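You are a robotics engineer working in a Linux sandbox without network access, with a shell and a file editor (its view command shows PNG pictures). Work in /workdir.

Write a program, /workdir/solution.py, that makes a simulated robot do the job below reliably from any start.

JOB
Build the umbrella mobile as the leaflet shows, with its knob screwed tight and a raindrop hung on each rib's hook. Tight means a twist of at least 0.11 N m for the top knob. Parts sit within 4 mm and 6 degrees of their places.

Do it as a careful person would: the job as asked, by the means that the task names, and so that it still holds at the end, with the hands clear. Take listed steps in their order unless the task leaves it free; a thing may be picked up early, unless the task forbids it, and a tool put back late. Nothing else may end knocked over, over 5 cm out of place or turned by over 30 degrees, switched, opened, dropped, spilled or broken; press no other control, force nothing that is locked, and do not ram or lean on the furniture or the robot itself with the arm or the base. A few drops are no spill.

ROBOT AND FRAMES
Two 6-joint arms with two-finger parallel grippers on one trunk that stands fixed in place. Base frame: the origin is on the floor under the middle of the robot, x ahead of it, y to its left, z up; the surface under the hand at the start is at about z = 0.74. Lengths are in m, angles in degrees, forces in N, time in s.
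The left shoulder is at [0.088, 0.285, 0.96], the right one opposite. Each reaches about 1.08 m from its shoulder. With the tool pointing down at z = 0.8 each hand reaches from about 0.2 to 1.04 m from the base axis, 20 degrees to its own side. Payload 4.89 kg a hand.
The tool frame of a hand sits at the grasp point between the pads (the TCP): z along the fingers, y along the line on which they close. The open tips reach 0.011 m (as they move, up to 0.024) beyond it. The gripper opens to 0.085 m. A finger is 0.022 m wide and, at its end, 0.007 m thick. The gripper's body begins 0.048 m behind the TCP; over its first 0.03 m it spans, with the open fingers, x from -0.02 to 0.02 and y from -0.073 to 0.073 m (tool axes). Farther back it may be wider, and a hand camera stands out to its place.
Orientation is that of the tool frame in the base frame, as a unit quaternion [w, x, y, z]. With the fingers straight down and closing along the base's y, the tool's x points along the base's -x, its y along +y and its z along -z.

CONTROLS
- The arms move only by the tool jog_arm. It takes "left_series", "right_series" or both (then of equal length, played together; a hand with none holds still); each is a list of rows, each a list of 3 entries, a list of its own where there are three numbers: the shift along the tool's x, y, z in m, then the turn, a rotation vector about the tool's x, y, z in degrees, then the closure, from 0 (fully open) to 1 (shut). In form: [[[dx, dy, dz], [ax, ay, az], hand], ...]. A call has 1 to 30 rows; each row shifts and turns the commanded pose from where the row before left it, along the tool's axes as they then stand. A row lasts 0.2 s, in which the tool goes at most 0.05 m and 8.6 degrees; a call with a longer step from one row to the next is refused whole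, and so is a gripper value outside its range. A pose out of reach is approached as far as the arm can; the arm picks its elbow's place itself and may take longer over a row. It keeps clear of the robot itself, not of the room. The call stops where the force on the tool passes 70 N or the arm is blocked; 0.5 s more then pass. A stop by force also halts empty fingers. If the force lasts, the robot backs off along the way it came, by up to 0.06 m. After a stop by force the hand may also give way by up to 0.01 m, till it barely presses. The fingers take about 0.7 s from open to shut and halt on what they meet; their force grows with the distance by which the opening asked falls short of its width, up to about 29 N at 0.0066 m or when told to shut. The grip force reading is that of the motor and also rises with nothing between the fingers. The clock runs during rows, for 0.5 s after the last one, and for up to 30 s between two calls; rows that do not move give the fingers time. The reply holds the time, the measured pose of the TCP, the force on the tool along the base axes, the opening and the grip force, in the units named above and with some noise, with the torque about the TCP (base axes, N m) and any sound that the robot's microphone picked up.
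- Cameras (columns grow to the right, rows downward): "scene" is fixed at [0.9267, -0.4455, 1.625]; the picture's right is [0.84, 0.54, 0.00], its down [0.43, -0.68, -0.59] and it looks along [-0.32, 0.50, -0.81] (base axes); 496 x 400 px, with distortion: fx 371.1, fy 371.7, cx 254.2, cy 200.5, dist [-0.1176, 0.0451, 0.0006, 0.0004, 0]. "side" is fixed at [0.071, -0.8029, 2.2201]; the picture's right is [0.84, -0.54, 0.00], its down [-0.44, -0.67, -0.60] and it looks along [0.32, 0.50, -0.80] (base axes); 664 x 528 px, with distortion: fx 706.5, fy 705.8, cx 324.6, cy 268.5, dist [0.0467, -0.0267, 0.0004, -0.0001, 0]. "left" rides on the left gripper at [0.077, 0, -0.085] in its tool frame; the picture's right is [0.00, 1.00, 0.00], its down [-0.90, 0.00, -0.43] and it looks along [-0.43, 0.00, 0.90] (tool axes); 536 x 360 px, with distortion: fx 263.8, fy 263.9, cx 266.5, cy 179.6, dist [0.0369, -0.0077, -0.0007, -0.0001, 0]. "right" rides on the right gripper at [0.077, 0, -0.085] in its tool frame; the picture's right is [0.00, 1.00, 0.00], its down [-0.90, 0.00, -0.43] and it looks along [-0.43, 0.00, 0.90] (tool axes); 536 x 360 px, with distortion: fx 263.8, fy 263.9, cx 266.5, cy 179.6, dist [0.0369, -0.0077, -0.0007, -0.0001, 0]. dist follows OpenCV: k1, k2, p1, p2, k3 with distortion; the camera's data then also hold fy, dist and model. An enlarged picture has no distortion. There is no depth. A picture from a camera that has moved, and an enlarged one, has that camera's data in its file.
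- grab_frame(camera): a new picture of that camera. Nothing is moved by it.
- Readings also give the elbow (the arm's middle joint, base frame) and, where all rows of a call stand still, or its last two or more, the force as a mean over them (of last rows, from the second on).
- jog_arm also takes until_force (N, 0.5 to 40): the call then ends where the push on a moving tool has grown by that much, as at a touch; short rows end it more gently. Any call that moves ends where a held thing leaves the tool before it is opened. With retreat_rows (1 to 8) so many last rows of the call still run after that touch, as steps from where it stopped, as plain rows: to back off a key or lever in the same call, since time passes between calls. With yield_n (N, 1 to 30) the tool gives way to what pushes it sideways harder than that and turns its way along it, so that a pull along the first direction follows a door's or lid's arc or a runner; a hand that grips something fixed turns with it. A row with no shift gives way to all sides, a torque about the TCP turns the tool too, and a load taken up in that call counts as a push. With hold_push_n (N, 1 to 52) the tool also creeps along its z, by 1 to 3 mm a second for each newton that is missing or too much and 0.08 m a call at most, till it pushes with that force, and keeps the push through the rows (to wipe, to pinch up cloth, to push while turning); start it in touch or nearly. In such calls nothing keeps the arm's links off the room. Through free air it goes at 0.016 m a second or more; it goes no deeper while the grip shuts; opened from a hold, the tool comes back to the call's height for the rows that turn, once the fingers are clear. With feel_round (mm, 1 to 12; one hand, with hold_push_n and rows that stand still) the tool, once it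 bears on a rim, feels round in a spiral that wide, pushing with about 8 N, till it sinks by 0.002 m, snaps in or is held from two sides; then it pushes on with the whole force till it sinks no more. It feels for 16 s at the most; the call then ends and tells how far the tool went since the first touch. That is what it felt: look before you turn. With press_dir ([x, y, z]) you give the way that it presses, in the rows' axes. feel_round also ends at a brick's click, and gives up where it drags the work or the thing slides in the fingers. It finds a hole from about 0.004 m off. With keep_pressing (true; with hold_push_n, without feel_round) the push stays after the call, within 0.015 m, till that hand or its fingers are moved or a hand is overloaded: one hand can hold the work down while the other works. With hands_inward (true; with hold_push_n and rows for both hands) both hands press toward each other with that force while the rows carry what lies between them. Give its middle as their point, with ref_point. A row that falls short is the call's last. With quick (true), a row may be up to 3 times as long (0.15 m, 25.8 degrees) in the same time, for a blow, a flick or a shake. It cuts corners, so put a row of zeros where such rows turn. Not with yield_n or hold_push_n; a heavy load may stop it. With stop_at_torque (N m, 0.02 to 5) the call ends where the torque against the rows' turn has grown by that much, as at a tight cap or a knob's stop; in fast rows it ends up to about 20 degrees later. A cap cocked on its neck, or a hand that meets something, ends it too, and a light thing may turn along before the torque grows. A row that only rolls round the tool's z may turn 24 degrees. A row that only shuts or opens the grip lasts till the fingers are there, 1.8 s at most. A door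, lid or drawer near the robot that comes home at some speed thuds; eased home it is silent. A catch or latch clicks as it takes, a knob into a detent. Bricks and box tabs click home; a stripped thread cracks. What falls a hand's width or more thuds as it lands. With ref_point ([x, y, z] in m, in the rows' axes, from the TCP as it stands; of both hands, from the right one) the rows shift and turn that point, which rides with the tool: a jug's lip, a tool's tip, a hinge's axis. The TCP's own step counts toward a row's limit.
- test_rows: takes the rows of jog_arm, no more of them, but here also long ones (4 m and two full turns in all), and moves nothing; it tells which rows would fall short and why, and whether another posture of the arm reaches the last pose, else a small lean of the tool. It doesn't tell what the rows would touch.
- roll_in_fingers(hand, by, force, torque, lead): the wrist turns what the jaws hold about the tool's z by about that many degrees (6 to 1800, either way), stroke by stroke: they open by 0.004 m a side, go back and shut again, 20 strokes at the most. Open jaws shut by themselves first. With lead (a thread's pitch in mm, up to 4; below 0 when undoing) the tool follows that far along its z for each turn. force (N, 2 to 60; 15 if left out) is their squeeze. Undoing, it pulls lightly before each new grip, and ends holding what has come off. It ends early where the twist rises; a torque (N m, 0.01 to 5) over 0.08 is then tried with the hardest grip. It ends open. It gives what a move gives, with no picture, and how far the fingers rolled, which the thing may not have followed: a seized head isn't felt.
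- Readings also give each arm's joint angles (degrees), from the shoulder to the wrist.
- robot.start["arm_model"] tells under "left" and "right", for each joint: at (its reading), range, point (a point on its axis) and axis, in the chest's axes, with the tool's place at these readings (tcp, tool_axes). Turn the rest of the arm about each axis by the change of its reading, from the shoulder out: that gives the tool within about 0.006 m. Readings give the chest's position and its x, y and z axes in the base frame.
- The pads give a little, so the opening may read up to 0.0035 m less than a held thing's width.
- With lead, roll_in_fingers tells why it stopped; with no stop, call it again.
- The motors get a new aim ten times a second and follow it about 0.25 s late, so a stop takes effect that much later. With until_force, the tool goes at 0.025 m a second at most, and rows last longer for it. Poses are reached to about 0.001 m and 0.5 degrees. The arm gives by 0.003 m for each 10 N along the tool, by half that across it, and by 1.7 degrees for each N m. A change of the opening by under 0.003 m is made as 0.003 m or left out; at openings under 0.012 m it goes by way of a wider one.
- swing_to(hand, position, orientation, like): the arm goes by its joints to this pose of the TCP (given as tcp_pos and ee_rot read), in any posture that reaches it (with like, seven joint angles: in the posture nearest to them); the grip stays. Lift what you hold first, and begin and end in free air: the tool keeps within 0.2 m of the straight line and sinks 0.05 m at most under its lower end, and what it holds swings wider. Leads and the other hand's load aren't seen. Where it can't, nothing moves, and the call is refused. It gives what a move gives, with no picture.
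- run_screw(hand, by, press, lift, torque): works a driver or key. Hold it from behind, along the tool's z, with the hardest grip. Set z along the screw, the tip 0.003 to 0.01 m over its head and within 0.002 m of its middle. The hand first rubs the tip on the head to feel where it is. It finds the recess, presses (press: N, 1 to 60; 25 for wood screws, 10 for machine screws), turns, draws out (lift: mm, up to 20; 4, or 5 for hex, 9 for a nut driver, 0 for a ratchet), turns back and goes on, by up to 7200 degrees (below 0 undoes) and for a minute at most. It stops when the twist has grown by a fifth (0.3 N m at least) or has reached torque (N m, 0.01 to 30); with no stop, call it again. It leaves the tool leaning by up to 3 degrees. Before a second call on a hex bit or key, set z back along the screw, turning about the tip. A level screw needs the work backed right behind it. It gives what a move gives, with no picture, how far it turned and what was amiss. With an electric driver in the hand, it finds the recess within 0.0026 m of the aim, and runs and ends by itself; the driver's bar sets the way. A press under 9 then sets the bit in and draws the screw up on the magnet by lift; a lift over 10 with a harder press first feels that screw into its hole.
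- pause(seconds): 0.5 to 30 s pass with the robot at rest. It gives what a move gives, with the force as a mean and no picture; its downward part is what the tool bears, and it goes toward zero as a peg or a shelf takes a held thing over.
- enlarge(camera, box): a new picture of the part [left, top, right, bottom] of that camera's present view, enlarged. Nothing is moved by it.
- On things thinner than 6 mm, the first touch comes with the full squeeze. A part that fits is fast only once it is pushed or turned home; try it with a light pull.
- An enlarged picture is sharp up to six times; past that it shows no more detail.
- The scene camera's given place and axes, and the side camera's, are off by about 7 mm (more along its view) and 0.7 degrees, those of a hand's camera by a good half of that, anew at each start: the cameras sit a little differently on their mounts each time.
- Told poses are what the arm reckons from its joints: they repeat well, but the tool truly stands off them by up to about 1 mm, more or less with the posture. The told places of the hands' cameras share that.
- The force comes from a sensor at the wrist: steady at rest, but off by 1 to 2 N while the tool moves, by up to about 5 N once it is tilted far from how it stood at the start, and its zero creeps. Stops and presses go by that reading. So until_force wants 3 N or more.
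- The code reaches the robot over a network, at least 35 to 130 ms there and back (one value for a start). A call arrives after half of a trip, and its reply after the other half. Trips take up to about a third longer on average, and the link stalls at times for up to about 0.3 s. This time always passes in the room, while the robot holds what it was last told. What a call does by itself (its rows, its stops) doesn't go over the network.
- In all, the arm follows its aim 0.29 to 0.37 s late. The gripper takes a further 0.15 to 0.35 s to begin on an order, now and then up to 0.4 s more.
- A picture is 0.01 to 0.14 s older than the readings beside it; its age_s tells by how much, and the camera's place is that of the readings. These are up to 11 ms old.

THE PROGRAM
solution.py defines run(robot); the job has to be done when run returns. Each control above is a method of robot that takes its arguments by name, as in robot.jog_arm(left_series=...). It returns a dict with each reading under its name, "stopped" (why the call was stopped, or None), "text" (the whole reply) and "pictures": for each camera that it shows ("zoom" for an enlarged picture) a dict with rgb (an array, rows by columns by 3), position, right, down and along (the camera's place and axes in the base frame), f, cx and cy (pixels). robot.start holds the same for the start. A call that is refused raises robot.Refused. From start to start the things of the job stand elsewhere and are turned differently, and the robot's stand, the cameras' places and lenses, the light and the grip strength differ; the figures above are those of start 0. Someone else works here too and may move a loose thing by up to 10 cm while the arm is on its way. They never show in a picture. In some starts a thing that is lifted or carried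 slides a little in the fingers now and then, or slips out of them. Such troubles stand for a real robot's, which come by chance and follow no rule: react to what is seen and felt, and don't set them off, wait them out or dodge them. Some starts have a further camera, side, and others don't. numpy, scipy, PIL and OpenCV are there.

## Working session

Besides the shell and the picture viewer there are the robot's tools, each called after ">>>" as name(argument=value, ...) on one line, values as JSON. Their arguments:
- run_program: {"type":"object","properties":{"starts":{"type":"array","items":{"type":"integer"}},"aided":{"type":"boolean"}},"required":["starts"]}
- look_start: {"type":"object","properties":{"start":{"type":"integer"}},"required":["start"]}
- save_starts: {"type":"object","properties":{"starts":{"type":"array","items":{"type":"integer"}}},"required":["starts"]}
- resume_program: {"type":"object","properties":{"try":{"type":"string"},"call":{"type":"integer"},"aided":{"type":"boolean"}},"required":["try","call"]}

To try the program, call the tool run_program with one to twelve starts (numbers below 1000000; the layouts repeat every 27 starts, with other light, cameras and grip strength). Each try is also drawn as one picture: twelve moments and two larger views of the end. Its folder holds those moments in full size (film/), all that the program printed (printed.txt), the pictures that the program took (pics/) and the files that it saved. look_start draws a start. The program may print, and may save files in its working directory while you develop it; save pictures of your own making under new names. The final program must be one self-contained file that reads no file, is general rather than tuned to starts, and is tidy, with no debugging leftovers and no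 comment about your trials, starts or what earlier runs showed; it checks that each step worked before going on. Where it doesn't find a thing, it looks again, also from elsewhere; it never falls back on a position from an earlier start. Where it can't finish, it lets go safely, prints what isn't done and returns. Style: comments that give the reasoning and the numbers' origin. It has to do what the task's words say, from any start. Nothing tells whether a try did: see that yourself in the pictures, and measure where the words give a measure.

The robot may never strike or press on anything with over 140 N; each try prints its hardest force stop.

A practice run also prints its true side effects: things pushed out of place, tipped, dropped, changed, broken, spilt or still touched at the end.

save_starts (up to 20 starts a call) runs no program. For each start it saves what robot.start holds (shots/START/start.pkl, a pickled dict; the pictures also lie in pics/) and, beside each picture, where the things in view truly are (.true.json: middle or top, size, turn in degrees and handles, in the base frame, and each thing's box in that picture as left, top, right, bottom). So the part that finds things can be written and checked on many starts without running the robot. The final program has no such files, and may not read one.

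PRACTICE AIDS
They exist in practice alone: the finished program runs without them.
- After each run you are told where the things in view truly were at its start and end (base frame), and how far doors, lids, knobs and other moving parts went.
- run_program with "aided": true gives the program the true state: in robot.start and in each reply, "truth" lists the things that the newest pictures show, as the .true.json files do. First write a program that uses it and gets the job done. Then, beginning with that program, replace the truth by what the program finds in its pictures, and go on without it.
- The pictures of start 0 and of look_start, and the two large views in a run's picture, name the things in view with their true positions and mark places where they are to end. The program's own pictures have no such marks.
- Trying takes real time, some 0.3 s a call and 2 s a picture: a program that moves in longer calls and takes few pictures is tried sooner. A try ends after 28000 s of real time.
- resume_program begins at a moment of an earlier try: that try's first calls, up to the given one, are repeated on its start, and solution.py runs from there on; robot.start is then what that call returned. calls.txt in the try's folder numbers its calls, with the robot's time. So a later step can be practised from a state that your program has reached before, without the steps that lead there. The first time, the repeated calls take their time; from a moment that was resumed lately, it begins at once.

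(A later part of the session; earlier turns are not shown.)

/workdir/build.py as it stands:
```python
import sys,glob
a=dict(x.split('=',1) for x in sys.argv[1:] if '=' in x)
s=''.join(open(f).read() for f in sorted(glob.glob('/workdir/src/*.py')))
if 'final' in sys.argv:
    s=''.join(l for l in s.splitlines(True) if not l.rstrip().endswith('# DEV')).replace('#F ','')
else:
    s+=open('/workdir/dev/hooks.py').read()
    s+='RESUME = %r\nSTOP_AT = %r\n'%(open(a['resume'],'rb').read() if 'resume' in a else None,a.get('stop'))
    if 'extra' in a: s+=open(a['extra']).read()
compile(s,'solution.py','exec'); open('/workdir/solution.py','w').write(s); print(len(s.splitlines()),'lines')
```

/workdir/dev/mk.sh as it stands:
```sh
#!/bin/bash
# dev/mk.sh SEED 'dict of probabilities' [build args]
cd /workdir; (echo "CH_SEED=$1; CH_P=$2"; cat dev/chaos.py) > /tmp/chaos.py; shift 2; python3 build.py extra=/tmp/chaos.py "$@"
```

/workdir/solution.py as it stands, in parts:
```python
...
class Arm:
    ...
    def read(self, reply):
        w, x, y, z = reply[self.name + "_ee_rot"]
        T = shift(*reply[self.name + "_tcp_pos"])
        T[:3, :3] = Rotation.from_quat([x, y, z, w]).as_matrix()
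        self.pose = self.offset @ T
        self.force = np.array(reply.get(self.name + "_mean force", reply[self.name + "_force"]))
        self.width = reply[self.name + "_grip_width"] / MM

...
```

```bash
cd /workdir; cat src/50_bench.py
```

```text
# ---------------------------------------------------------------------------
# The bench: what stands where, and the looking that tells it.
# ---------------------------------------------------------------------------

TABLE = 0.74
LIMB = 0.072        # the radius of wrist and forearm, 0.06 m, with a margin
TRAVEL = 0.335      # over the table: a drop, 71 mm below the TCP, then clears the knob by 3 cm


class Bench:
    def __init__(self, robot):
        self.robot = robot
        self.left, self.right = self.arms = Arm(robot, "left"), Arm(robot, "right")
        self.table, self.wall = TABLE, 0.57         # the table's z and the y of the wall on its left, till they are measured
        self.parts = kit()
        self.rng = np.random.default_rng(0)
        # The boards' poses, and "top": the base's frame as the mast leans and turns in its socket.
        self.where = {}

    @property
    def high(self):
        return self.table + TRAVEL

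    def other(self, arm):
        return self.right if arm is self.left else self.left

    def built(self, kind):
        return [part for part in self.parts if part.kind is kind and part.state in ("placed", "built")]

    def site(self, part):
        return self.where[part.frame] @ part.site

    def store(self, part):
        return self.where[part.holder] @ part.store

    def standing(self):
        """The parts whose places are known, with their poses."""
        return [(part, self.store(part) if part.state == "stored" else self.site(part))
                for part in self.parts if part.state in ("stored", "placed", "built")]

    def furniture(self):
        """Points all over the boards and the parts that stand on them."""
        return np.concatenate([carry(self.where[name], board.solid) for name, board in BOARDS.items()]
                              + [carry(pose, part.kind.solid) for part, pose in self.standing()])

    def obstacles(self, point):
        """What stands round a point. Beyond 6 cm only wide parts of the hand matter, and fewer points do."""
        sheet = stack((filled(box(540, 540), 2.5), 0)) * MM
        # The leaflet stands somewhere behind the rack and leans back by 25 degrees; it is taken to be as near as can be.
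        behind = max(carry(self.where["rack"], BOARDS["rack"].outline.points)[:, 0].max() + 0.015, point[0] + 0.02)
        points = np.r_[self.furniture(), sheet + [*point[:2], self.table],
                       carry(shift(point[0], self.wall, self.table) @ turn(x=90), sheet),
                       carry(shift(behind, 0.22, self.table) @ turn(y=-65), sheet)]
        distance = np.linalg.norm(points - point, axis=1)
        return points[(self.rng.random(len(points)) * distance ** 2 < 0.06 ** 2) & (distance < 0.3)]

    # -- Places for the hands -------------------------------------------------

    def free(self, arm, T):
        """Whether the arm can hold this pose clear of the trunk, the wall on the left and the other hand."""
        x, y, _ = carry(T, [(0, 0, -0.242), (0, 0, -0.048), place(CAMERA)]).T
        return (arm.reaches(T) and abs(arm.roll(T)) < 165 and x.min() > 0.24
                and max(*arm.joints(T)[:, 1], y[1], y[2] - 0.03) < self.wall - LIMB
                and np.min(arm.side * (y - self.other(arm).pose[1, 3])) > 0.16)

    def approachable(self, arm, goal, furniture):
        """Whether the hand can come to the goal along its fingers, with wrist and forearm clear of everything."""
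        joints = arm.joints(goal)
        limb = np.linspace(joints[:-1], joints[1:], 8).reshape(-1, 3)
        return (self.free(arm, goal) and self.free(arm, run_up(goal))
                and limb[:, 2].min() > self.table + LIMB and cdist(limb, furniture[::40]).min() > LIMB)

    def park(self, arm):
        arm.travel(upright([0.42, 0.39 * arm.side, self.high], 0) @ DOWN, self.high)

    def watch(self, arm):
        """To the post from which this hand sees both the mobile and what the other one holds over it."""
        post = sighting(place(at_height(self.where["base"], self.high - 0.06)), 0.4, -80 * arm.side, 30)
        arm.travel(shift(y=min(self.wall - LIMB - arm.joints(post)[2, 1], 0) * 1.3) @ post, self.high)

    def vantages(self, arm, point, dip):
        """The poses, all round a point and at about the height of travel, from which the hand can look at it."""
        distance = max((self.high + 0.075 - point[2]) / np.sin(np.radians(dip)), 0.25)
        poses = [sighting(point, distance, heading, dip) for heading in range(-150, 151, 15)]
        return [T for T in poses if self.free(arm, T)]

    # -- The boards -----------------------------------------------------------

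    def note(self, name, T):
        if name == "base":
            self.where["top"] = T @ inv(self.where["base"]) @ self.where["top"] if "top" in self.where else T
        self.where[name] = T

    def find(self, arm, name, anew=False):
        """Seeks a board in wide pictures: over the middle of the table, then nearer, then farther."""
        board, known = BOARDS[name], self.where.get(name)
        level = self.table + board.height * MM
        # Tray and rack are told from their half-turned selves by their contents, which dwindle.
        yaws = range(0, 360, 5) if known is None or name == "base" else yaw_of(known) + np.arange(-40, 41, 5)
        if not arm.load:
            arm.set_fingers(85, now=False)
        for x in (0.7, 0.5, 0.9):
            spot = np.array([x, (0.04 if name == "base" else 0.2) * arm.side, self.table])
            arm.travel(sighting(spot, 0.52, 0, 70), self.high)
            view = arm.look()
            # What stands on the base hides its shape from the search, so there the outline picks the yaw.
            guesses = search(view, board.patches, level, spot, 0.45, 0.004, yaws)[:None if name == "base" else 1]
            T, share = max((refit([view], [board.outline], T, (9, 9, 9, 0, 0, 4), (12, 6, 3, 2))
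                            for T in guesses + [known] * (known is not None)), key=lambda fit: fit[1].min())
            log("find", name, x, share, P(T))  # DEV
            if share.min() > 0.35:
                if name == "rack":
                    self.find_wall(view, spot)
                if known is None or anew or np.any(gap(known, at_height(T, level)) > (4, 2)):
                    self.note(name, at_height(T, level))
                return
        raise Trouble(f"the {name} is not to be seen")

    def find_wall(self, view, spot):
        """The wall begins where the table's colour ends, left of the spot that is in the middle of the view."""
        strip = np.moveaxis(np.mgrid[-0.2:0.05:0.01, 0.3:0.55:0.005, 0:1], 0, -1)[:, :, 0] + spot
        tints = np.median(tint(view.under(view.rgb, strip))[..., :2], axis=0)
        self.wall = strip[0, 1 + np.argmax(np.linalg.norm(tints[2:] - tints[:-2], axis=1)), 1]
        log("wall", self.wall)  # DEV

    def follow(self, arm, name, rough=False):
        """Measures a board's place again from where the hand is, just before it is needed.

        Rough is for a camera whose mount is not yet known, which may put the board a centimetre off.
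        """
        outline, T = BOARDS[name].outline, self.where[name]
        # The upper and lower edges of tray and rack look alike, and may show as little as 4 mm apart.
        reaches = (16, 12, 8, 4, 2, 1)[0 if rough else 2:] if name == "base" else (2.5, 1.5, 1)
        spread = (9, 9, 9, 1, 1, 3) if rough else (4, 4, 0.5, 0, 0, 2)
        new, share = refit([arm.look(carry(T, outline.points))], [outline], T, spread, reaches)
        log("follow", name, as_nudge(inv(T) @ new), share)  # DEV
        # From this near, 40 % or more of the base's outline is in view, and 20 % or more of the others'.
        if share.min() < (0.25 if name == "base" else 0.14):
            self.moved(arm, name)
        self.note(name, upright([*place(new)[:2], T[2, 3]], yaw_of(new)))

    def moved(self, arm, name):
        arm.withdraw(self.high)
        self.find(arm, name)
        raise Trouble(f"the {name} was not where it had been")

    def calibrate(self, arm):
        """Finds how the camera sits on the hand, from views of the base. Returns the base's pose."""
        base = self.where["base"]
        p, middle = place(base), arm.heading(base @ DOWN)
        views = []

        def view_from(*goals):
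            arm.move(*goals)
            views.append(arm.look(carry(base, BASE_TOP.points), 20))
            if refit(views[-1:], [BASE_TOP], base, (9, 9, 9, 1, 1, 3), (12, 8, 4, 2))[1].min() < 0.3:
                raise Trouble("the base was not where it had been")

        for aside in (-0.03, 0.13):
            view_from(upright(p + [-0.03, aside * arm.side, 0.3], middle) @ DOWN)
        low = [arm.eased(upright(p + [0, 0, 0.13], middle) @ DOWN) @ turn(z=a) for a in (0, 100, -100)]
        view_from(at_height(low[0], self.high), low[0])
        view_from(low[1])
        view_from(low[2])
        # The shut fingertips find the height of the base's top, beside the collar.
        arm.set_fingers(0, now=False)
        spot = raised(upright(p + [-0.04, 0.02 * arm.side, 0], middle) @ DOWN, fingertips(0))
        arm.move(raised(spot, 60))
        arm.feel(raised(spot, 15), 6, 5)
        touched = arm.feel(raised(spot, -12), 4, 2)
        top = carry(arm.pose @ at(z=fingertips(0)), (0, 0, 0))[2]
        if not touched or abs(top - p[2]) > 9 * MM:
            raise Trouble("the base was not where it had been")
        base = at_height(base, top)
        arm.set_fingers(85, now=False)
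        view_from(at_height(arm.aim, self.high), sighting(p, 0.44, -80 * arm.side, 40))

        # The three low views differ by a roll of the wrist alone and agree exactly. The others
        # are taken in other postures, and each may be off by a fraction of a millimetre.
        def poses(x):
            slack = [x[10:13], x[13:16], *np.zeros((3, 3)), x[16:19]]
            scale = np.diag([1 + x[19] / 100] * 3 + [1])
            return [inv(view.told @ nudge(x[:6])) @ at(*s) @ base @ nudge([*x[6:9], 0, 0, x[9]]) @ scale
                    for view, s in zip(views, slack)]

        x, shares = fit([(view, BASE_TOP) for view in views], poses,
                        [5, 5, 8, 0.6, 0.6, 0.6, 10, 10, 0.2, 3] + [0.3] * 9 + [0.3], (12, 8, 4, 2, 1, 1))
        log("calibrate", arm.name, base[2, 3] * 1000 - 762, x[:10], shares)  # DEV
        if shares.min() < 0.35:
            raise Trouble("the views of the base do not agree")
        arm.mount = nudge(x[:6])
        return base @ nudge([*x[6:9], 0, 0, x[9]])

    # -- The mobile -----------------------------------------------------------

    def sight_top(self, arm):
        """Measures how the mast leans and is turned, by the uppermost parts that it carries.

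        Its socket leaves it about a degree of lean and a few degrees of turn. Hub and cap are seen
        from straight above, by the hand that is to work on them; the ribs by both hands.
        """
        parts = self.built(RIB) if self.built(KNOB) else self.built(CAP) or self.built(HUB)
        top, models, sites = self.where["top"], [part.kind.models[0] for part in parts], [part.site for part in parts]
        points = np.concatenate([carry(top @ site, model.points) for model, site in zip(models, sites)])
        views = [hand.look(points, 12) for hand in (self.arms if len(parts) > 1 else [arm])]
        spread = (0, 0, 0.3, 1.2, 1.2, 0 if parts[0].kind is CAP else 3)
        new, shares = refit(views, models, top, spread, (7, 4, 2, 1, 0.6), within=sites)
        log("top", as_nudge(inv(self.where["base"]) @ new), np.sort(shares.ravel())[::-1][:4])  # DEV
        if shares.max() < 0.25:
            self.moved(arm, "base")
        self.where["top"] = at_height(new, top[2, 3])

    def confirm(self, arm, part):
        """Looks whether the part shows where it should: from the watching hand's post, else from nearer."""
        site, model = self.site(part), part.kind.models[0]
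        points = carry(site, model.points)
        middle = points.mean(0)

        def squareness(T):
            return abs(unit(middle - place(T @ CAMERA)) @ site[:3, 1]) if part.kind.flat else 1.0

        def shows(hand):
            # One picture cannot tell distance, so the outline may only shift and turn across the view.
            view = hand.look(points, 15)
            F = framed(middle, np.cross(middle - place(view.pose), (0, 0, 1)), middle - place(view.pose))
            new, share = refit([view], [model], F, (3, 3, 0, 0, 0, 3), within=[inv(F) @ site])
            log("confirm", part, hand.name, gap(F, new), share, squareness(hand.pose))  # DEV
            # Over half of the hub's outline is its slots; with less in view it could be upside down.
            return share.min() > (0.55 if part.kind is HUB else 0.3) and np.all(gap(F, new) < (3.5, 5))

        def nearer():
            for dip in (50, 40):
                for T in sorted(self.vantages(arm, middle, dip), key=squareness)[:-5:-3]:
                    arm.travel(T, self.high)
                    yield arm

        watcher = self.other(arm)
        if not (squareness(watcher.pose) > 0.35 and shows(watcher) or any(map(shows, nearer()))):
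            part.state, part.pose = "lost", site
            raise Trouble(f"the {part} does not show in its place")
        part.state = "built"

    # -- A part that has gone astray --------------------------------------------

    def unexplained(self, view, kind):
        """How much each pixel looks like this kind of part and unlike what is known to be there."""
        paint, tints = kind.models[0].paint, tint(view.rgb)
        like, ground = paint.member(view.rgb), np.zeros(view.size[::-1], int)
        for i, (name, board) in enumerate(BOARDS.items(), 1):
            ground[view.covered(carry(self.where[name], board.solid), 2.5)] = i
        taken, explained = np.zeros(like.shape, bool), np.zeros(like.shape)
        for part, pose in self.standing():
            covered = view.covered(carry(pose, part.kind.solid), 2)
            taken |= covered
            # Over a known part of the same colour nothing can be told.
            own = part.kind.models[0].paint
            alike = 0.75 * own.member(view.rgb[covered]) if own is paint else np.maximum(*[p.member(view.rgb[covered]) for p in (own, WOOD)])
            explained[covered] = np.maximum(explained[covered], alike)
        for i in np.unique(ground[~taken]):
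            usual = np.median(tints[(ground == i) & ~taken], axis=0)
            like[ground == i] *= 1 - np.exp(-np.sum(((tints[ground == i] - usual) / (0.13, 0.13, 1.0)) ** 2, axis=1))
        return cv2.GaussianBlur(np.float32(like * (1 - explained)), (0, 0), 1.5)

    def rests(self, kind, T, furniture):
        """Whether a part at this pose touches the furniture or lies on the table; a plate would lie flat there.

        The leaflet's drawings of the parts do neither.
        """
        solid = carry(T, kind.solid)
        height = solid[:, 2].mean() - 4 * MM if kind.flat else solid[:, 2].min()
        return height < self.table + 5 * MM or furniture.query(solid, distance_upper_bound=5 * MM)[0].min() < 5 * MM

    def recognise(self, part, views, spot, again):
        """How much of the part shows near the spot in these views, from 0 to 1, and its best pose there."""
        kind = part.kind
        masks = [self.unexplained(view, kind) for view in views]
        # Places that show the colour in two views or more; up high only the mobile could hold anything.
        cells = np.moveaxis(np.mgrid[-0.16:0.16:0.004, -0.16:0.16:0.004, 0:0.24:0.004], 0, -1) + [*spot[:2], self.table]
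        seen = np.array([view.under(mask, cells) * view.shows(view.project(cells)) for view, mask in zip(views, masks)])
        possible = (cells[..., 2] < self.table + 0.1) | (np.linalg.norm((cells - place(self.where["base"]))[..., :2], axis=-1) < 0.13)
        votes = ndimage.gaussian_filter((np.mean(seen * np.roll(seen, 1, axis=0), axis=0) + 2 * seen.prod(0)) * possible, 2)
        peaks = (votes == ndimage.maximum_filter(votes, 9)) & (votes > max(0.02, 0.3 * votes.max()))
        on, off = kind.probes
        weights = np.r_[np.full(len(on), 1 / len(on)), np.full(len(off), -0.5 / max(len(off), 1))]
        centred = shift(*kind.solid.mean(0))
        guesses = [self.store(part), self.site(part)] + [part.pose] * again
        for rank, peak in enumerate(cells[peaks][np.argsort(-votes[peaks])[:4]]):
            distinct = []
            for T in match(views, masks, np.r_[on, off], weights, peak, self.rng):
                if not any(kind.alike(T, U) for U in distinct):
                    distinct.append(T)
            guesses += distinct[:10 if rank == 0 else 4]
        twins = [place(pose @ centred) for other, pose in self.standing() if other.kind is kind]
        best, furniture = (0.0, 0.0, None), KDTree(self.furniture())
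        for T in (T @ aspect for T in guesses for aspect in kind.aspects):
            T, shares = refit(views, kind.models, T @ centred, (4, 4, 4, 8, 8, 8), within=[inv(centred)] * len(kind.models))
            T = T @ inv(centred)
            coloured = min(0.4 + np.mean([view.under(mask, carry(T @ aspect, on)) for view, mask in zip(views, masks)
                                          for aspect in kind.aspects]), 1)
            coloured *= 1 if self.rests(kind, T, furniture) else 0.6
            weight = evidence(views, kind.models, T, shares) * coloured
            log("   guess", weight, coloured, shares.ravel(), as_nudge(T @ centred))  # DEV
            if (weight > best[0] and carry(T, kind.solid)[:, 2].min() > self.table - 4 * MM
                    and all(np.linalg.norm(twin - place(T @ centred)) > 6 * MM for twin in twins)):
                best = weight, shares[:, 0].mean() * coloured, T
        return best[1:]

    def look_round(self, spot, half, normal):
        """Three views of a square (m) round the spot: from two sides, 120 degrees apart, and from above.

        None should see a face with this normal edge-on. A little chance makes a second look differ from the first.
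        """
        def ray(T):
            return unit(spot - place(T @ CAMERA))

        def merit(T):
            return min(abs(ray(T) @ normal), 0.5) + self.rng.uniform(0, 0.05)

        def apart(a, b):
            return abs(wrap(bearing(ray(a)) - bearing(ray(b))))

        arm = self.left if spot[1] > 0 else self.right
        self.park(self.other(arm))
        arm.set_fingers(85, now=False)
        low = self.vantages(arm, spot, 52)
        steep = self.vantages(arm, spot, 72) or self.vantages(arm, spot, 62) or low
        if len(low) < 2:
            return []
        a, b = max(combinations(low, 2), key=lambda pair: sum(map(merit, pair)) - abs(apart(*pair) - 120) / 200)
        between = max(steep, key=lambda T: merit(T) + min(apart(T, a), apart(T, b), 60) / 300 - abs(arm.roll(T) - arm.roll(a)) / 3000)
        views = []
        for T in (a, between, b):
            arm.travel(T, self.high)
            views.append(arm.look(spot[None], half / MM))
        return views

    def locate(self, part):
        """Seeks a lost part, from where it was last known outward over the table."""
        middle, before = part.kind.solid.mean(0), part.pose
        last = carry(before, middle)
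        self.park(self.right)
        for name in ("base", "rack"):
            self.find(self.left, name)
        self.park(self.left)
        self.find(self.right, "tray")
        spots = [np.array([last[0] + x, last[1] + y, self.table + 0.03]) for x in np.arange(-3, 4) * 0.2 for y in np.arange(-5, 6) * 0.2]
        # The table is 1.2 m wide; nothing beyond x = 1 m could be reached.
        spots = [spot for spot in spots if 0.25 < spot[0] < 1.0 and 0 < self.wall - spot[1] < 1.2]
        # A plate that stands on edge mostly does so in a slot of its holder. Later searches try other sides.
        normal = (turn(z=self.rng.uniform(0, 180) * (self.attempt >= 4)) @ self.store(part))[:3, 1]
        best = 0.3, None
        for spot in sorted(spots, key=lambda spot: np.linalg.norm(spot - last)):
            views = self.look_round(spot, 0.13, normal)
            merit, pose = self.recognise(part, views, spot, False) if views else (0, None)
            log("locate", part, spot, merit, None if pose is None else as_nudge(pose))  # DEV
            if merit > 0.18:
                # Enlarged pictures, centred on it, settle whether that is the part and just how it lies.
                part.pose, spot = pose, carry(pose, middle)
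                views = self.look_round(spot, np.ptp(part.kind.solid, axis=0).max() / 2 + 0.025,
                                        pose[:3, 1] if part.kind.flat else (0, 0, 1))
                merit, pose = self.recognise(part, views, spot, True) if views else (0, None)
                log("closer", part, spot, merit, None if pose is None else as_nudge(pose))  # DEV
                best = max(best, (merit, pose), key=lambda option: option[0])
                if merit > 0.45:
                    break
        if best[1] is None:
            part.pose = before
            raise Unseen(f"the {part} is not to be seen")
        part.state, part.pose = "built" if self.is_home(part, best[1]) else "loose", best[1]
        # How the round mast is turned hardly shows, but back in the tray's socket it can be turned only one way.
        if part.kind is MAST and MAST.alike(part.pose, self.store(part)):
            part.state = "stored"
        # Nor does it show how the knob lies. Till its bore has been seen, it is taken to lie as it did.
        if part.kind is KNOB:
            part.pose = shift(*carry(part.pose, middle) - carry(before, middle)) @ before
            on_rod = np.all(np.abs(place(part.pose) - place(raised(self.site(part), 3))) < np.array([4, 4, 6]) * MM)
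            part.state = "placed" if on_rod else "loose"

    def is_home(self, part, pose):
        error, middle = inv(self.site(part)) @ pose, part.kind.solid.mean(0)
        askew = abs(wrap(yaw_of(error), part.kind.period)) * part.kind.flat
        return np.linalg.norm(carry(error, middle) - middle) < 3.2 * MM and error[2, 2] > np.cos(np.radians(5)) and askew < 5.5
```

```bash
cd /workdir; sed -n 1,300p src/60_job.py
```

```text
# ---------------------------------------------------------------------------
# The job.
# ---------------------------------------------------------------------------

TRIES = 12
TIGHT = 0.17        # N m: half as much again as the job asks, for the noise in the wrist's reading


class Job(Bench):

    # -- Getting ready ----------------------------------------------------------

    def survey(self):
        self.find(self.left, "rack")
        self.find(self.right, "tray")
        self.park(self.right)
        self.find(self.left, "base")
        self.draw_base_near()
        self.right.shift_frame(np.eye(4))
        base = self.calibrate(self.left)
        self.note("base", base)
        self.watch(self.left)
        # The arms reckon their places about a millimetre apart; the right one is put in the left one's frame.
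        apart = place(base) - place(self.calibrate(self.right))
        if np.linalg.norm(apart) > 5 * MM:
            raise Trouble("the base was not where it had been")
        self.right.shift_frame(shift(*apart))
        self.table = base[2, 3] - BOARDS["base"].height * MM
        # With the cameras' mounts known, tray and rack are found to a millimetre or two.
        for arm, name in ((self.right, "tray"), (self.left, "rack")):
            self.find(arm, name, anew=True)

    def draw_base_near(self):
        """Sets the base nearer if the hands could not reach all round the finished mobile."""
        def within_reach(p, spare=0.0):
            # The hands go up to 0.135 m from the mast at 0.17 m over the base, and need room to watch it.
            return abs(p[1]) + spare < 0.08 and all(
                arm.reaches(upright(p + [*(0.135 + spare) * unit(p[:2] - arm.shoulder[:2]), 0.17], 0) @ DOWN) for arm in self.arms)

        def leeway(p):
            rim = carry(shift(*p - now) @ self.where["base"], BASE_TOP.points)
            outside = [np.abs(carry(inv(self.where[name]), rim)[:, :2]) / MM - BOARDS[name].corners.max(0) for name in ("tray", "rack")]
            return np.linalg.norm(np.maximum(np.concatenate(outside), 0), axis=1).min()

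        now = place(self.where["base"])
        if within_reach(now) or self.built(MAST):
            return
        spots = [now + [x, y, 0] for x in np.arange(-0.3, 0.05, 0.01) for y in np.arange(-0.15, 0.15, 0.01)]
        spots = [p for p in spots if within_reach(p, 0.01) and leeway(p) > 6]
        spots = [p for p in spots if min(map(leeway, np.linspace(now, p, 6))) >= min(leeway(now), 6) - 1]
        if not spots:
            return
        goal = min(spots, key=lambda p: np.linalg.norm(p - now) / MM + 3 * max(0, 35 - leeway(p)))
        arm = self.left
        # The collar has twelve flats, 33 mm across; the fingertips stay 2 mm over the base's top.
        grip = min((at(z=25.5) @ turn(z=a) @ DOWN for a in range(15, 360, 30)),
                   key=lambda T: abs(arm.roll(self.where["base"] @ T)))
        arm.set_fingers(60, now=False)
        arm.travel(raised(self.where["base"] @ grip, 70), self.high)
        self.follow(arm, "base", rough=True)
        grip, way = self.where["base"] @ grip, shift(*goal - place(self.where["base"]))
        arm.feel(grip, 6, 5)
        arm.set_fingers(0)
        log("collar", arm.width, place(way))  # DEV
        try:
            if abs(arm.width - 33) > 3:
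                raise Trouble("the base's collar is not between the fingers")
            # Its weight of 10 N takes up 3 mm of the lift.
            if arm.jog(arm.line(grip, raised(grip, 7), 4) + arm.line(raised(grip, 7), way @ raised(grip, 7), 12)):
                raise Trouble("the base does not move")
            arm.feel(way @ raised(grip, -1), 9, 1.5)
        finally:
            arm.set_fingers(60)
        self.note("base", way @ self.where["base"])
        arm.withdraw(self.high)

    # -- Choosing a grip --------------------------------------------------------

    def awkwardness(self, arm, T, at_base):
        """Grows as the wrist nears its stop, and as knuckles or camera near the mast or the ribs."""
        posts = [(pose, 8) for part, pose in self.standing() if part.kind is MAST and part.state == "stored"]
        if self.built(MAST) and not at_base:
            posts.append((self.where["base"], 122 if self.built(RIB) else 32))
        cost = (arm.roll(T) / 165) ** 2 + 100 * (abs(arm.roll(T)) > 165) + 50 * (not arm.reaches(raised(T, 30)))
        for post, radius in posts:
            for x, y, size in ((0, 50, 25), (0, -50, 25), (77, 0, 32)):
                space = np.linalg.norm((place(T @ at(x, y)) - place(post))[:2]) / MM - size - radius
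                cost += max(0, (40 - space) / 15) ** 2
        return cost

    def best_site(self, arm, part, grip):
        """Of the turns in which the part fits its site, the easiest from this grip: cost and site."""
        sites = [part.site @ turn(z=a) for a in range(0, 360, part.kind.period)]
        # A rib is best held with the camera on the hub's side, where it keeps over the mobile.
        extra = 3 * (part.kind is RIB and grip[0, 0] > 0)
        return min(((extra + self.awkwardness(arm, self.where[part.frame] @ site @ grip, True), site) for site in sites),
                   key=lambda option: option[0])

    def cost_to_go(self, arm, part, grip, width):
        """What is left to do from a grip: building the part in, or one pass to the other hand, or two."""
        if workable(part.kind, grip):
            return min(self.best_site(arm, part, grip)[0], 10)
        return 5 + min([cost for cost, _, _ in passes(part.kind, grip, width, thorough=False)], default=5)

    # -- Taking a part ----------------------------------------------------------

    def take(self, arm, part, pose, width, play):
        """Shuts the fingers on the part, which is at this pose, and checks them for its width."""
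        # Fingers that miss swing on forward, so they are sent only as far as the full squeeze needs.
        opened, least = arm.width, max(0.9 * width - 3.5, 2.5)
        arm.set_fingers(least - 4 if width > 20 else 0)
        log("gripped", part, arm.width, width, arm.force)  # DEV
        if not least < arm.width < 1.1 * width + 2:
            arm.set_fingers(opened)
            return False
        arm.set_fingers(0, now=False)
        # The pads centre the part between them, and square a flat one to themselves.
        held = inv(arm.pose) @ pose
        if workable(part.kind, inv(held)):
            held = at(y=-carry(held, part.kind.solid.mean(0))[1] / MM) @ held
        if part.kind.flat and abs(held[1, 1]) > 0.7:
            pivot = np.array([0, 0, 0.015])
            normal = held[:3, 1] * np.sign(held[1, 1])
            held = about(pivot, turn(*np.degrees(np.cross(normal, (0, 1, 0))))) @ held
            held[1, 3] = 0
        arm.load, part.state, part.pose, part.play = part, "held", held, play
        return True

    def lift(self, arm, unloaded):
        """Lifts a part out of its place. No part weighs 1 N; with 3 N more than unloaded, its holder hangs on it."""
        start, part = arm.aim, arm.load
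        arm.back_out()
        log("lifted", unloaded[2] - arm.force[2])  # DEV
        if unloaded[2] - arm.force[2] > 3:
            arm.feel(start, 12)
            arm.let_go("lost")
            arm.set_fingers(opening_for(arm.width))
            raise Trouble(f"the {part} is stuck")
        arm.rise(self.high)

    def pick(self, part):
        """Takes a part from its place in the tray or the rack, with the hand on that side."""
        arm, kind = self.right if part.holder == "tray" else self.left, part.kind
        self.watch(self.other(arm))
        # Only the mast is so tall that the tool may have to lean to reach it.
        grip = min((grip for grip in kind.grips if kind is MAST or grip[2, 2] < -0.999),
                   key=lambda grip: self.awkwardness(arm, self.store(part) @ grip, False)
                   + self.best_site(arm, part, grip)[0] + 200 * (1 + grip[2, 2]))
        arm.set_fingers(min(kind.width + 17, 85), now=False)
        arm.travel(raised(self.store(part) @ grip, 70), self.high)
        self.follow(arm, part.holder)
        store = self.store(part)
        arm.trim(raised(store @ grip, 45))
        unloaded = arm.force
        blocked = arm.feel(shift(*place(arm.aim) - place(arm.pose)) @ store @ grip, 6, 5)
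        if blocked or not self.take(arm, part, store, kind.width, (4, 0, 4, 0, 1 if kind is KNOB else 4, 0)):
            part.state, part.pose = "lost", store
            raise Trouble(f"the {part} is not in its place in the {part.holder}")
        self.lift(arm, unloaded)

    def approach(self, arm, goal, opening, beyond):
        """Along the fingers to the goal, the last 4 cm by feel. Returns whether they touched, and the force before."""
        arm.set_fingers(opening, now=False)
        arm.travel(run_up(goal), self.high)
        arm.exit = [place(run_up(goal)) - place(goal @ at(z=-40))]
        arm.trim(goal @ at(z=-40))
        unloaded = arm.force
        return arm.feel(shift(*place(arm.aim) - place(arm.pose)) @ goal @ at(z=beyond), 4, 1.5), unloaded

    def gather(self, part):
        """Takes a part up however it lies, by the best pinch that the things round it allow."""
        kind, pose = part.kind, part.pose
        middle = carry(pose, kind.solid.mean(0))
        arm, obstacles, furniture = self.left if middle[1] > 0 else self.right, self.obstacles(middle), self.furniture()
        self.park(self.other(arm))
        # A little chance in the costs makes a second try differ from a first that has failed.
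        options = [(cost + self.rng.uniform(0, 0.8 * part.misses) + (arm.roll(pose @ grip) / 165) ** 2, grip, width)
                   for cost, grip, width in pinches(kind, -pose[2, :3], carry(inv(pose), obstacles))
                   if self.approachable(arm, pose @ grip, furniture)]
        part.state, part.misses = "lost", part.misses + 1
        if not options or part.misses % 3 == 0:
            self.drag(arm, carry(pose, kind.solid), obstacles)
            raise Trouble(f"there was no getting hold of the {part} where it lay")
        cost, grip, width = min(sorted(options, key=lambda option: option[0])[:60],
                                key=lambda option: option[0] + self.cost_to_go(arm, part, *option[1:]))
        log("gather", part, len(options), cost, width, as_nudge(grip), workable(kind, grip))  # DEV
        # What the part lies on is felt for, and the tips then keep 0.5 mm over it as they swing shut.
        goal, swing = pose @ grip, fingertips(width) - fingertips(opening_for(width))
        beyond = 0 if workable(kind, grip) and kind.flat else swing + 2.5
        touched, unloaded = self.approach(arm, goal, opening_for(width), beyond)
        short = swing - as_nudge(inv(goal) @ arm.pose)[2]
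        log("reached", touched, short, arm.force)  # DEV
        if touched and short > 4:
            raise Trouble(f"the fingers met something on their way to the {part}")
        if touched or beyond:
            arm.move(arm.aim @ at(z=-swing - 0.5 if touched else -swing))
        if not self.take(arm, part, pose, width, (4, 1, 3, 5, 6, 6)):
            raise Trouble(f"the fingers missed the {part}")
        from_mast = (middle - place(self.where["top"])) * (1, 1, 0)
        if not self.built(RIB) or np.linalg.norm(from_mast) > 0.15 or middle[2] > self.site(self.built(RIB)[0])[2, 3]:
            arm.exit = None
        elif middle[2] > self.table + 0.08:
            arm.exit = [(0, 0, 0.007), 0.035 * unit(from_mast)]             # off a hook
        else:
            arm.exit = [(0, 0, 0.014), place(run_up(goal)) - place(goal)]   # out from under the ribs
        self.lift(arm, unloaded)
        part.misses = 0

    def drag(self, arm, solid, obstacles):
        """Draws a part toward more room with the fingertips, whose rubber grips it better than wood does."""
        furniture = self.furniture()
        options = [option for option in drags(solid, obstacles, self.rng) if self.approachable(arm, option[1], furniture)]
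        if options:
            cost, goal, way = min(options, key=lambda option: option[0])
            log("drag", len(options), cost, as_nudge(goal @ at(z=24.5) @ DOWN), way * 1000)  # DEV
            if self.approach(arm, goal, 0, 4)[0]:
                # The arm gives 0.3 mm for each newton, so a millimetre deeper it presses with some 3 N.
                pressed = raised(arm.aim, -1)
                arm.jog([pressed] + arm.line(pressed, shift(*way) @ pressed, 4))
                log("dragged", arm.force)  # DEV

    def inspect(self, arm, part, toward):
        """Shows the part to the cameras, to see how it really sits in the fingers.

        The hand stands with its own camera over the mast, turned as near to the pose toward as
        leaves the part open to the watching hand. That looks at the back of a finger where the part
        reaches well beyond the pads and may swing between them, else through the gap between the fingers.
        """
        watcher, kind = self.other(arm), part.kind
        self.watch(watcher)
        by_faces = kind.flat and abs(part.pose[1, 1]) > 0.7
        shows = []
        for yaw in (90, 270) if by_faces or kind is MAST else (0, 180):
            tcp = place(upright(place(at_height(self.where["base"], self.high)), yaw - 80 * watcher.side) @ at(77))
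            shows.append(upright(tcp, yaw + bearing(tcp - place(watcher.pose @ CAMERA))) @ DOWN)
        arm.travel(min(shows, key=lambda T: abs(arm.roll(T) - arm.roll(toward)) + 999 * (abs(arm.roll(T)) > 165)), self.high)
        tool, points = arm.pose @ at(z=15), carry(arm.pose @ part.pose, kind.solid)
        views = [watcher.look(points, 25)] + ([] if by_faces else [arm.look(points, 15)])
        views[0].displace(-arm.bias)
        play = np.array(part.play) * (1, 0, 1, 0, 1, 0) if by_faces else np.maximum(part.play, (0, 0.3, 0, 0.5, 0, 0))

        def best_of(starts):
            # A part that was gathered up may also be the other way up than it seemed where it lay.
            fits = []
            for within in (at(z=-15) @ part.pose @ aspect for aspect in kind.aspects[:2 if part.play[3] else 1]):
                for start in starts:
                    new, shares = refit(views, kind.models, tool, play, (6, 3, 1.5, 0.8), start, [within] * len(kind.models))
                    fits.append((evidence(views, kind.models, new @ within, shares + 0.05 * (not fits)), new @ within, shares))
            return max(fits, key=lambda fit: fit[0])[1:]

        # The arms agree to a millimetre or two only. A pad that shows clearly before a plate tells by how much.
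        if by_faces:
            near_pad = pad(np.sign(carry(inv(tool), place(views[0].pose))[1]), kind.models[0].paint)
            seen, share = refit(views, [near_pad], arm.pose, (1, 0, 1, 0, 0, 0), (3, 1.5, 0.8))
            log("pad", as_nudge(inv(arm.pose) @ seen), share)  # DEV
            if share.min() > 0.2:
                arm.bias = arm.bias + place(seen) - place(arm.pose)
                views[0].displace(place(arm.pose) - place(seen))

        # A part that slides does so between the pads: mostly downward, and it may swing as it goes.
        new, shares = best_of([(0, 0, z, 0, 0, 0) for z in (0, 6, 12)])
        if shares.max() < 0.45:
            new, shares = best_of([(x, 0, z, 0, pitch, 0) for x in (0, -8, 8) for z in range(-6, 25, 6) for pitch in range(-30, 31, 15)])
        log("inspect", part, as_nudge(inv(tool) @ new @ inv(at(z=-15) @ part.pose)), shares.ravel())  # DEV
        if shares.max() < 0.2:
            self.put_down(arm)
            raise Trouble(f"the {part} cannot be made out in the fingers")
        part.pose = inv(arm.pose) @ new

    def hand_over(self, giver, part):
        """Passes the part to the other hand, in a grip that is nearer to the one it is built in from."""
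        taker, kind, held = self.other(giver), part.kind, part.pose
        middle, options = carry(held, kind.solid.mean(0)), []
        for cost, grip, width in sorted(passes(kind, inv(held), giver.width), key=lambda option: option[0])[:60]:
            # The tools form a V, each leaning toward its own shoulder, in the clear before the robot.
            z = (held @ grip)[:3, 2]
            vee = framed(middle, giver.side * (z - (0, 0, 1)), -(z + (0, 0, 1)))
            cost += self.cost_to_go(taker, part, grip, width)
            for swing in (0, -25, 25):
                T = upright([0.5, 0, self.high + 0.02], swing) @ inv(vee)
                poses = (giver, T), (taker, T @ held @ grip), (taker, T @ held @ grip @ at(z=-90))
                if all(arm.reaches(pose) and abs(arm.roll(pose)) < 160 for arm, pose in poses):
                    options.append((cost + abs(swing) / 25 + self.rng.uniform(0, 0.5 * self.attempt), T, grip, width))
        if not options:
            self.put_down(giver)
            raise Trouble(f"the other hand cannot get at the {part}")
        cost, T, grip, width = min(options, key=lambda option: option[0])
        log("pass", part, len(options), cost, width, as_nudge(grip), giver.roll(T), taker.roll(T @ held @ grip))  # DEV
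        taker.set_fingers(opening_for(width), now=False)
        self.park(taker)
        giver.travel(T, self.high)
        pose = giver.pose @ held
        taker.travel(pose @ grip @ at(z=-90), self.high)
        taker.exit = [-0.09 * (pose @ grip)[:3, 2]]
        taker.trim(pose @ grip @ at(z=-50))
        if taker.feel(pose @ grip, 4) or not self.take(taker, part, pose, width, (4, 1, 3, 3, 6, 3)):
            raise Trouble(f"the other hand missed the {part}")
        giver.load = None
```

```bash
cd /workdir; sed -n 301,600p src/60_job.py
```

```text
        giver.set_fingers(giver.width + 10)
        giver.move(giver.aim @ at(z=-90), stride=15)
        taker.exit = None
        self.park(giver)

    def put_down(self, arm, lean=LEVEL):
        """Lays what the hand holds on the emptiest piece of the table, to be sought and gripped anew."""
        self.park(self.other(arm))
        furniture, part = self.furniture(), arm.load
        # The table is sure to be there as far as the things on it reach toward the robot, and a little farther.
        spots = np.mgrid[-0.03:0.25:0.02, -0.05:0.46:0.02].reshape(2, -1).T * (1, arm.side) + (furniture[:, 0].min(), 0)
        space = np.minimum(cdist(spots, furniture[::20, :2]).min(1), 0.12) - 0.1 * np.abs(spots[:, 1]) + 0.1 * spots[:, 0]
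        held = DOWN @ lean
        lowest = carry(held, np.r_[carry(part.pose, part.kind.solid), [(0, 0, fingertips(0) * MM)]])[:, 2].min()
        hand = gripper_points(arm.width)[::10]
        for spot in spots[np.argsort(-space)]:
            goals = [upright([*spot, self.table - lowest], yaw) @ held for yaw in range(0, 360, 30)]
            goals = [T for T in goals if self.approachable(arm, T, furniture)]
            if goals:
                break
        goal = max(goals, key=lambda T: cdist(carry(T, hand), furniture[::20]).min() - abs(arm.roll(T)) / 10000)
        log("put down", place(goal) * 1000, as_nudge(lean)[3:], space.max())  # DEV
        arm.travel(raised(goal, 45), self.high)
        arm.feel(raised(goal, -10), 4, 1.5)
        arm.move(raised(arm.aim, 1.5))
        arm.let_go("lost")
        arm.set_fingers(min(arm.width + 20, 85))
        arm.withdraw(self.high)

    def find_bore(self, arm):
        """The way, in the tool's axes, that the bore of the knob in the fingers faces.

        It is sought from four sides between the pads, as a dark spot in a ring of the knob's
        colour. Where it shows from none, a pad covers it.
        """
        watcher, middle = self.other(arm), shift(*carry(arm.load.pose, KNOB.solid.mean(0)))
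        point = np.array([0.5, 0.08 * arm.side, self.high + 0.08])
        # The bore's mouth is rounded, and its dark part begins 9 mm from the knob's middle.
        frames = Rotation.random(3000, random_state=self.rng).as_matrix()
        ways, marks = frames[:, :, 2], stack((ngon(4, 1.8), 9), (ngon(12, 6), 9)) * MM @ frames.transpose(0, 2, 1)
        darkness = np.zeros(len(ways))
        for hand, yaw, pitch in ((arm, 0, 0), (watcher, -90, 45), (watcher, 90, 20), (watcher, 90, -65)):
            arm.travel(upright(point, -yaw * arm.side) @ DOWN @ turn(y=pitch) @ inv(middle), self.high)
            watcher.travel(sighting(point, 0.28, 90 * arm.side, 5), self.high)
            view = hand.look(point[None], 25)
            T, _ = refit([view], [BALL], arm.pose @ middle, (2, 2, 2, 0, 0, 0), (6, 4))
            colours = view.under(view.rgb, carry(T, marks))
            light, facing = tint(colours)[..., 2], ways @ unit(carry(inv(T), place(view.pose))) > 0.5
            ringed = GREEN.member(colours[:, 4:]).mean(1) > 0.8
            here = (light[:, 4:].min(1) - light[:, :4].mean(1)) * facing * ringed
            log("bore?", hand.name, yaw, pitch, _, unit(carry(inv(T), place(view.pose))), here.max(), ways[here.argmax()])  # DEV
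            darkness = np.maximum(darkness, here)
        self.park(arm)
        # The bore shows darker by a quarter or more than all that is round it; nothing else on the knob does.
        spot = (darkness > max(0.6 * darkness.max(), 0.25)) & (ways @ ways[darkness.argmax()] > 0.9)
        return unit(ways[spot].mean(0)) if spot.any() else np.array([0.0, 1.0, 0.0])

    def right_knob(self, arm, knob):
        """Makes sure that a gathered knob is held bore downward; else sets it down nearer to upright.

        It is too small for two hands at once. Let go within 25 degrees of upright, it rocks back on its underside.
        """
        way, middle = self.find_bore(arm), KNOB.solid.mean(0)
        log("bore", way, -knob.pose[:3, 2])  # DEV
        if workable(KNOB, inv(knob.pose)) and -knob.pose[:3, 2] @ way > np.cos(np.radians(16)):
            knob.play = (4, 0, 4, 0, 1, 0)
            return
        knob.pose = framed(carry(knob.pose, middle), np.cross(way, self.rng.normal(size=3)), -way) @ shift(*-middle)
        # The hand may lean by 45 degrees before its camera nears the table, and sideways by 25 before a finger does.
        pitch, roll = np.degrees([np.arctan2(way[0], way[2]), np.arcsin(way[1])]) * (abs(way[1]) < 0.9)
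        self.put_down(arm, turn(x=np.clip(roll, -25, 25)) @ turn(y=-np.clip(pitch, -45, 45)))
        log("left", knob.pose[:3, 2])  # DEV
        if knob.pose[2, 2] > np.cos(np.radians(25)):
            knob.pose = upright(carry(knob.pose, middle) - middle, 0)
        raise Trouble("the knob was not held bore downward")

    # -- Building it in ---------------------------------------------------------

    def seat(self, arm, part, site):
        """Lowers the part by feel till it is home. Where it meets the rim, it tries round about."""
        kind, goal = part.kind, site @ inv(part.pose)
        # The openings are bevelled and about 1.7 mm wider than what goes in, so steps of 1.1 mm find them.
        ring = [(x, y, 0, 0, 0, 0) for x, y in ((1.1, 0), (-1.1, 0), (0, 1.1), (0, -1.1))]
        tries = [np.zeros(6)] + ring
        if part.jams:
            tries += [(0, 0, 0, 0, 0, a) for a in (8, -8, 16, -16, 23, -23, 30) if kind in (MAST, HUB)]
            tries += [(x, y, 0, 0, 0, 0) for x, y in ngon(8, 2.2)]
        # The knob comes to rest on the first turn of the thread, about 5 mm short of its seat.
        home, height = 7 if kind is KNOB else min(kind.depth, 18) / 3, kind.depth + 18
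        for offset in tries:
            aim = site @ nudge(offset) @ inv(part.pose)
            arm.trim(raised(aim, height), place(part.pose))
            for force in (6, 12):
                touched = arm.feel(at_height(arm.aim, goal[2, 3] - 9 * MM), force)
                short = (arm.pose[2, 3] - goal[2, 3]) / MM
                log("felt", part, force, offset, touched, as_nudge(inv(goal) @ arm.pose)[:3] * (1, 1, -1), arm.force)  # DEV
                if not 2.2 < short < kind.depth / 2 or kind is KNOB:
                    break
            if not touched or short > kind.depth + 5:
                break
            if short < home:
                return
            height = min(short + 8, kind.depth + 3)
            arm.move(raised(arm.aim, height - short))
        part.jams += 1
        raise Trouble(f"the {part} did not go home")

    def insert(self, arm, part):
        kind, grip = part.kind, inv(part.pose)
        site = self.best_site(arm, part, grip)[1]
        if part.frame == "top" and kind is not HUB:
            self.sight_top(arm)
            arm.move(at_height(self.where["top"] @ site @ grip, self.high))
        else:
            arm.travel(raised(self.where["base"] @ site @ grip, kind.depth + 36), self.high)
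            self.follow(arm, "base")
        site = self.where[part.frame] @ site
        self.seat(arm, part, site)
        # The knob stays in the fingers for turning if they are in line with its axis.
        if kind is not KNOB or np.any(np.abs(as_nudge(inv(DOWN) @ grip)[:2]) > 2) or grip[2, 2] > -0.997:
            arm.let_go("placed")
            arm.set_fingers(kind.width + 10)
            arm.withdraw(self.high)

    def hang(self, arm, part):
        """Threads the drop's hole over the hook's lip from outside, and sets it down on the hook."""
        grip = inv(part.pose)
        site = self.best_site(arm, part, grip)[1]
        rib = self.site(part) @ inv(ON_HOOK)
        out = rib[:3, 0] * 22 * MM
        # Lifted by 7 mm, the hole clears the lip by 3 mm or more all round.
        arm.travel(shift(*out) @ raised(self.where["top"] @ site @ grip, 75), self.high)
        arm.feel(raised(arm.aim, -68), 4, 5)
        views = [hand.look(carry(rib, RIB.solid)) for hand in self.arms]
        new, shares = refit(views, RIB.models, rib, (2, 2, 2, 0.5, 2, 3))
        log("rib", as_nudge(inv(rib) @ new), shares.ravel())  # DEV
        if shares.max() < 0.25:
            self.moved(arm, "base")
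        goal = shift(*place(new @ at(103.5, 0, -21)) - place(rib @ at(103.5, 0, -21))) @ self.where["top"] @ site @ grip
        arm.trim(shift(*out) @ raised(goal, 7))
        arm.exit = [1.3 * out]
        if arm.feel(raised(goal, 7), 3):
            raise Trouble(f"the {part} did not pass over its hook")
        arm.exit = None
        arm.move(raised(goal, 0.8), stride=3)
        arm.let_go("placed")
        arm.set_fingers(10)
        arm.withdraw(self.high)

    def tighten(self, arm, knob):
        """Screws the knob down till the twist is reached, then sets the mast straight again."""
        if arm.load:
            arm.let_go("placed")
        else:
            self.watch(self.other(arm))
            arm.set_fingers(opening_for(KNOB.width), now=False)
            arm.travel(at_height(upright(place(self.site(knob)), 0) @ DOWN @ at(-77), self.high), self.high)
            self.sight_top(arm)
            goal = min((self.site(knob) @ at(z=4) @ grip for grip in KNOB.grips if grip[2, 2] < -0.999), key=lambda T: abs(arm.roll(T)))
            arm.move(at_height(goal, self.high))
            arm.trim(raised(goal, 35))
            if arm.feel(goal, 5):
                raise Trouble("the fingers met something over the knob")
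        # The thread's pitch is 1 mm, and a call makes about three turns of the six that are needed.
        for _ in range(5):
            reply = self.robot.roll_in_fingers(hand=arm.name, by=1800, force=20, torque=TIGHT, lead=1.0)
            arm.read(reply)
            arm.aim, arm.closure = arm.pose, 1 - arm.width / 85
            log("rolled", reply["text"][-100:], (arm.pose[2, 3] - self.site(knob)[2, 3]) / MM)  # DEV
            if reply["stopped"]:
                break
        if "torque asked for" not in (reply["stopped"] or ""):
            knob.state, knob.pose = "loose", raised(self.site(knob), 5)
            raise Trouble(f"the knob has not come tight ({reply['stopped'] or 'it keeps turning'})")
        # Tightening turns the mast through the play of its socket. Turning it back takes next to no
        # twist; the move ends at under half of the knob's, so that the knob cannot come loose.
        for again in (True, True, False):
            self.sight_top(arm)
            off = np.abs(as_nudge(inv(self.where["base"]) @ self.where["top"])[3:])
            if not again or np.all(off < (0.4, 0.4, 1.2)):
                break
            back = self.where["base"] @ inv(self.where["top"])
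            arm.set_fingers(0)
            arm.jog(arm.line(arm.aim, back @ arm.aim, 0.5), stop_at_torque=0.4 * TIGHT)
            arm.set_fingers(opening_for(KNOB.width))
        arm.withdraw(self.high)

    def mount(self, part):
        """Takes a part from whatever state it is in to being built in and seen there."""
        if part.state == "lost":
            self.locate(part)
        if part.state == "stored":
            self.pick(part)
        elif part.state == "loose":
            self.gather(part)
            if part.kind is KNOB:
                self.right_knob(self.left if self.left.load else self.right, part)
        arm = self.right if part.holder == "tray" else self.left
        if part.state == "held":
            for _ in range(4):
                arm = self.left if self.left.load else self.right
                grip = inv(part.pose)
                self.inspect(arm, part, self.where[part.frame] @ self.best_site(arm, part, grip)[1] @ grip)
                if workable(part.kind, inv(part.pose)) and self.best_site(arm, part, inv(part.pose))[0] < 100:
                    break
                if part.kind is KNOB:
                    self.put_down(arm)
                    raise Trouble("the knob has slid in the fingers")
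                self.hand_over(arm, part)
            else:
                raise Trouble(f"the {part} is still not held the right way up")
            self.hang(arm, part) if part.kind is DROP else self.insert(arm, part)
        if part.state != "built":
            self.watch(self.other(arm))
            if part.kind is KNOB:
                self.tighten(arm, part)
            self.confirm(arm, part)

    def persist(self, step, *parts, patience=TRIES):
        """Runs a step, and after any trouble backs both hands off and runs it again.

        Once the patience has run out, a part that is astray is left for later.
        """
        self.attempt = 0
        while self.attempt < TRIES:
            try:
                for arm in self.arms:
                    arm.withdraw(self.high)
                if self.attempt >= patience and parts[0].state == "lost":
                    return None
                return step(*parts)
            except (Trouble, self.robot.Refused) as trouble:
                print(f"Trouble: {trouble}.")
                log("TROUBLE", trouble)  # DEV
                self.attempt += 4 if isinstance(trouble, Unseen) else 1
        raise Trouble("one step has failed again and again")

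    def build(self):
        if not self.where:  # DEV
            self.persist(self.survey)  # DEV
        #F self.persist(self.survey)
        # A part that has fallen among its fellows is easier to see and to get at once they are gone.
        for group in [list(group) for _, group in groupby(self.parts, lambda part: part.kind.name)]:
            for patience in (3, TRIES):
                for part in group:
                    if part.state != "built":
                        checkpoint(self, part)  # DEV
                        self.persist(self.mount, part, patience=patience)
        # What the knob does not clamp could have been knocked since, so it is looked at once more.
        for part in self.built(DROP) + self.built(DUCK) + self.built(SPLASH):
            part.state = "placed"
            checkpoint(self, part)  # DEV
            self.persist(self.mount, part)

    def finish(self):
        """Lays down whatever is still held and takes both hands away."""
        for arm in self.arms:
            if arm.load:
                self.put_down(arm)
        for arm in self.arms:
            self.park(arm)


def run(robot):
    job = Job(robot)
    restore(job)  # DEV
    for step in (job.build, lambda: job.persist(job.finish)):
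        try:
            step()
        except Trouble as trouble:
            print(f"Giving up: {trouble}.")
    missing = [str(part) for part in job.parts if part.state != "built"]
    print("Not built in: " + ", ".join(missing) if missing else "The mobile is built and its knob is tight.")
```

```bash
cd /workdir; dev/mk.sh 5 "dict(duck=0.7,splash=0.8,mast=0.5,hub=0.6)" stop="rib 1"; python3 -c "import ast;ast.parse(open('solution.py').read())"
```

```text
2060 lines
```

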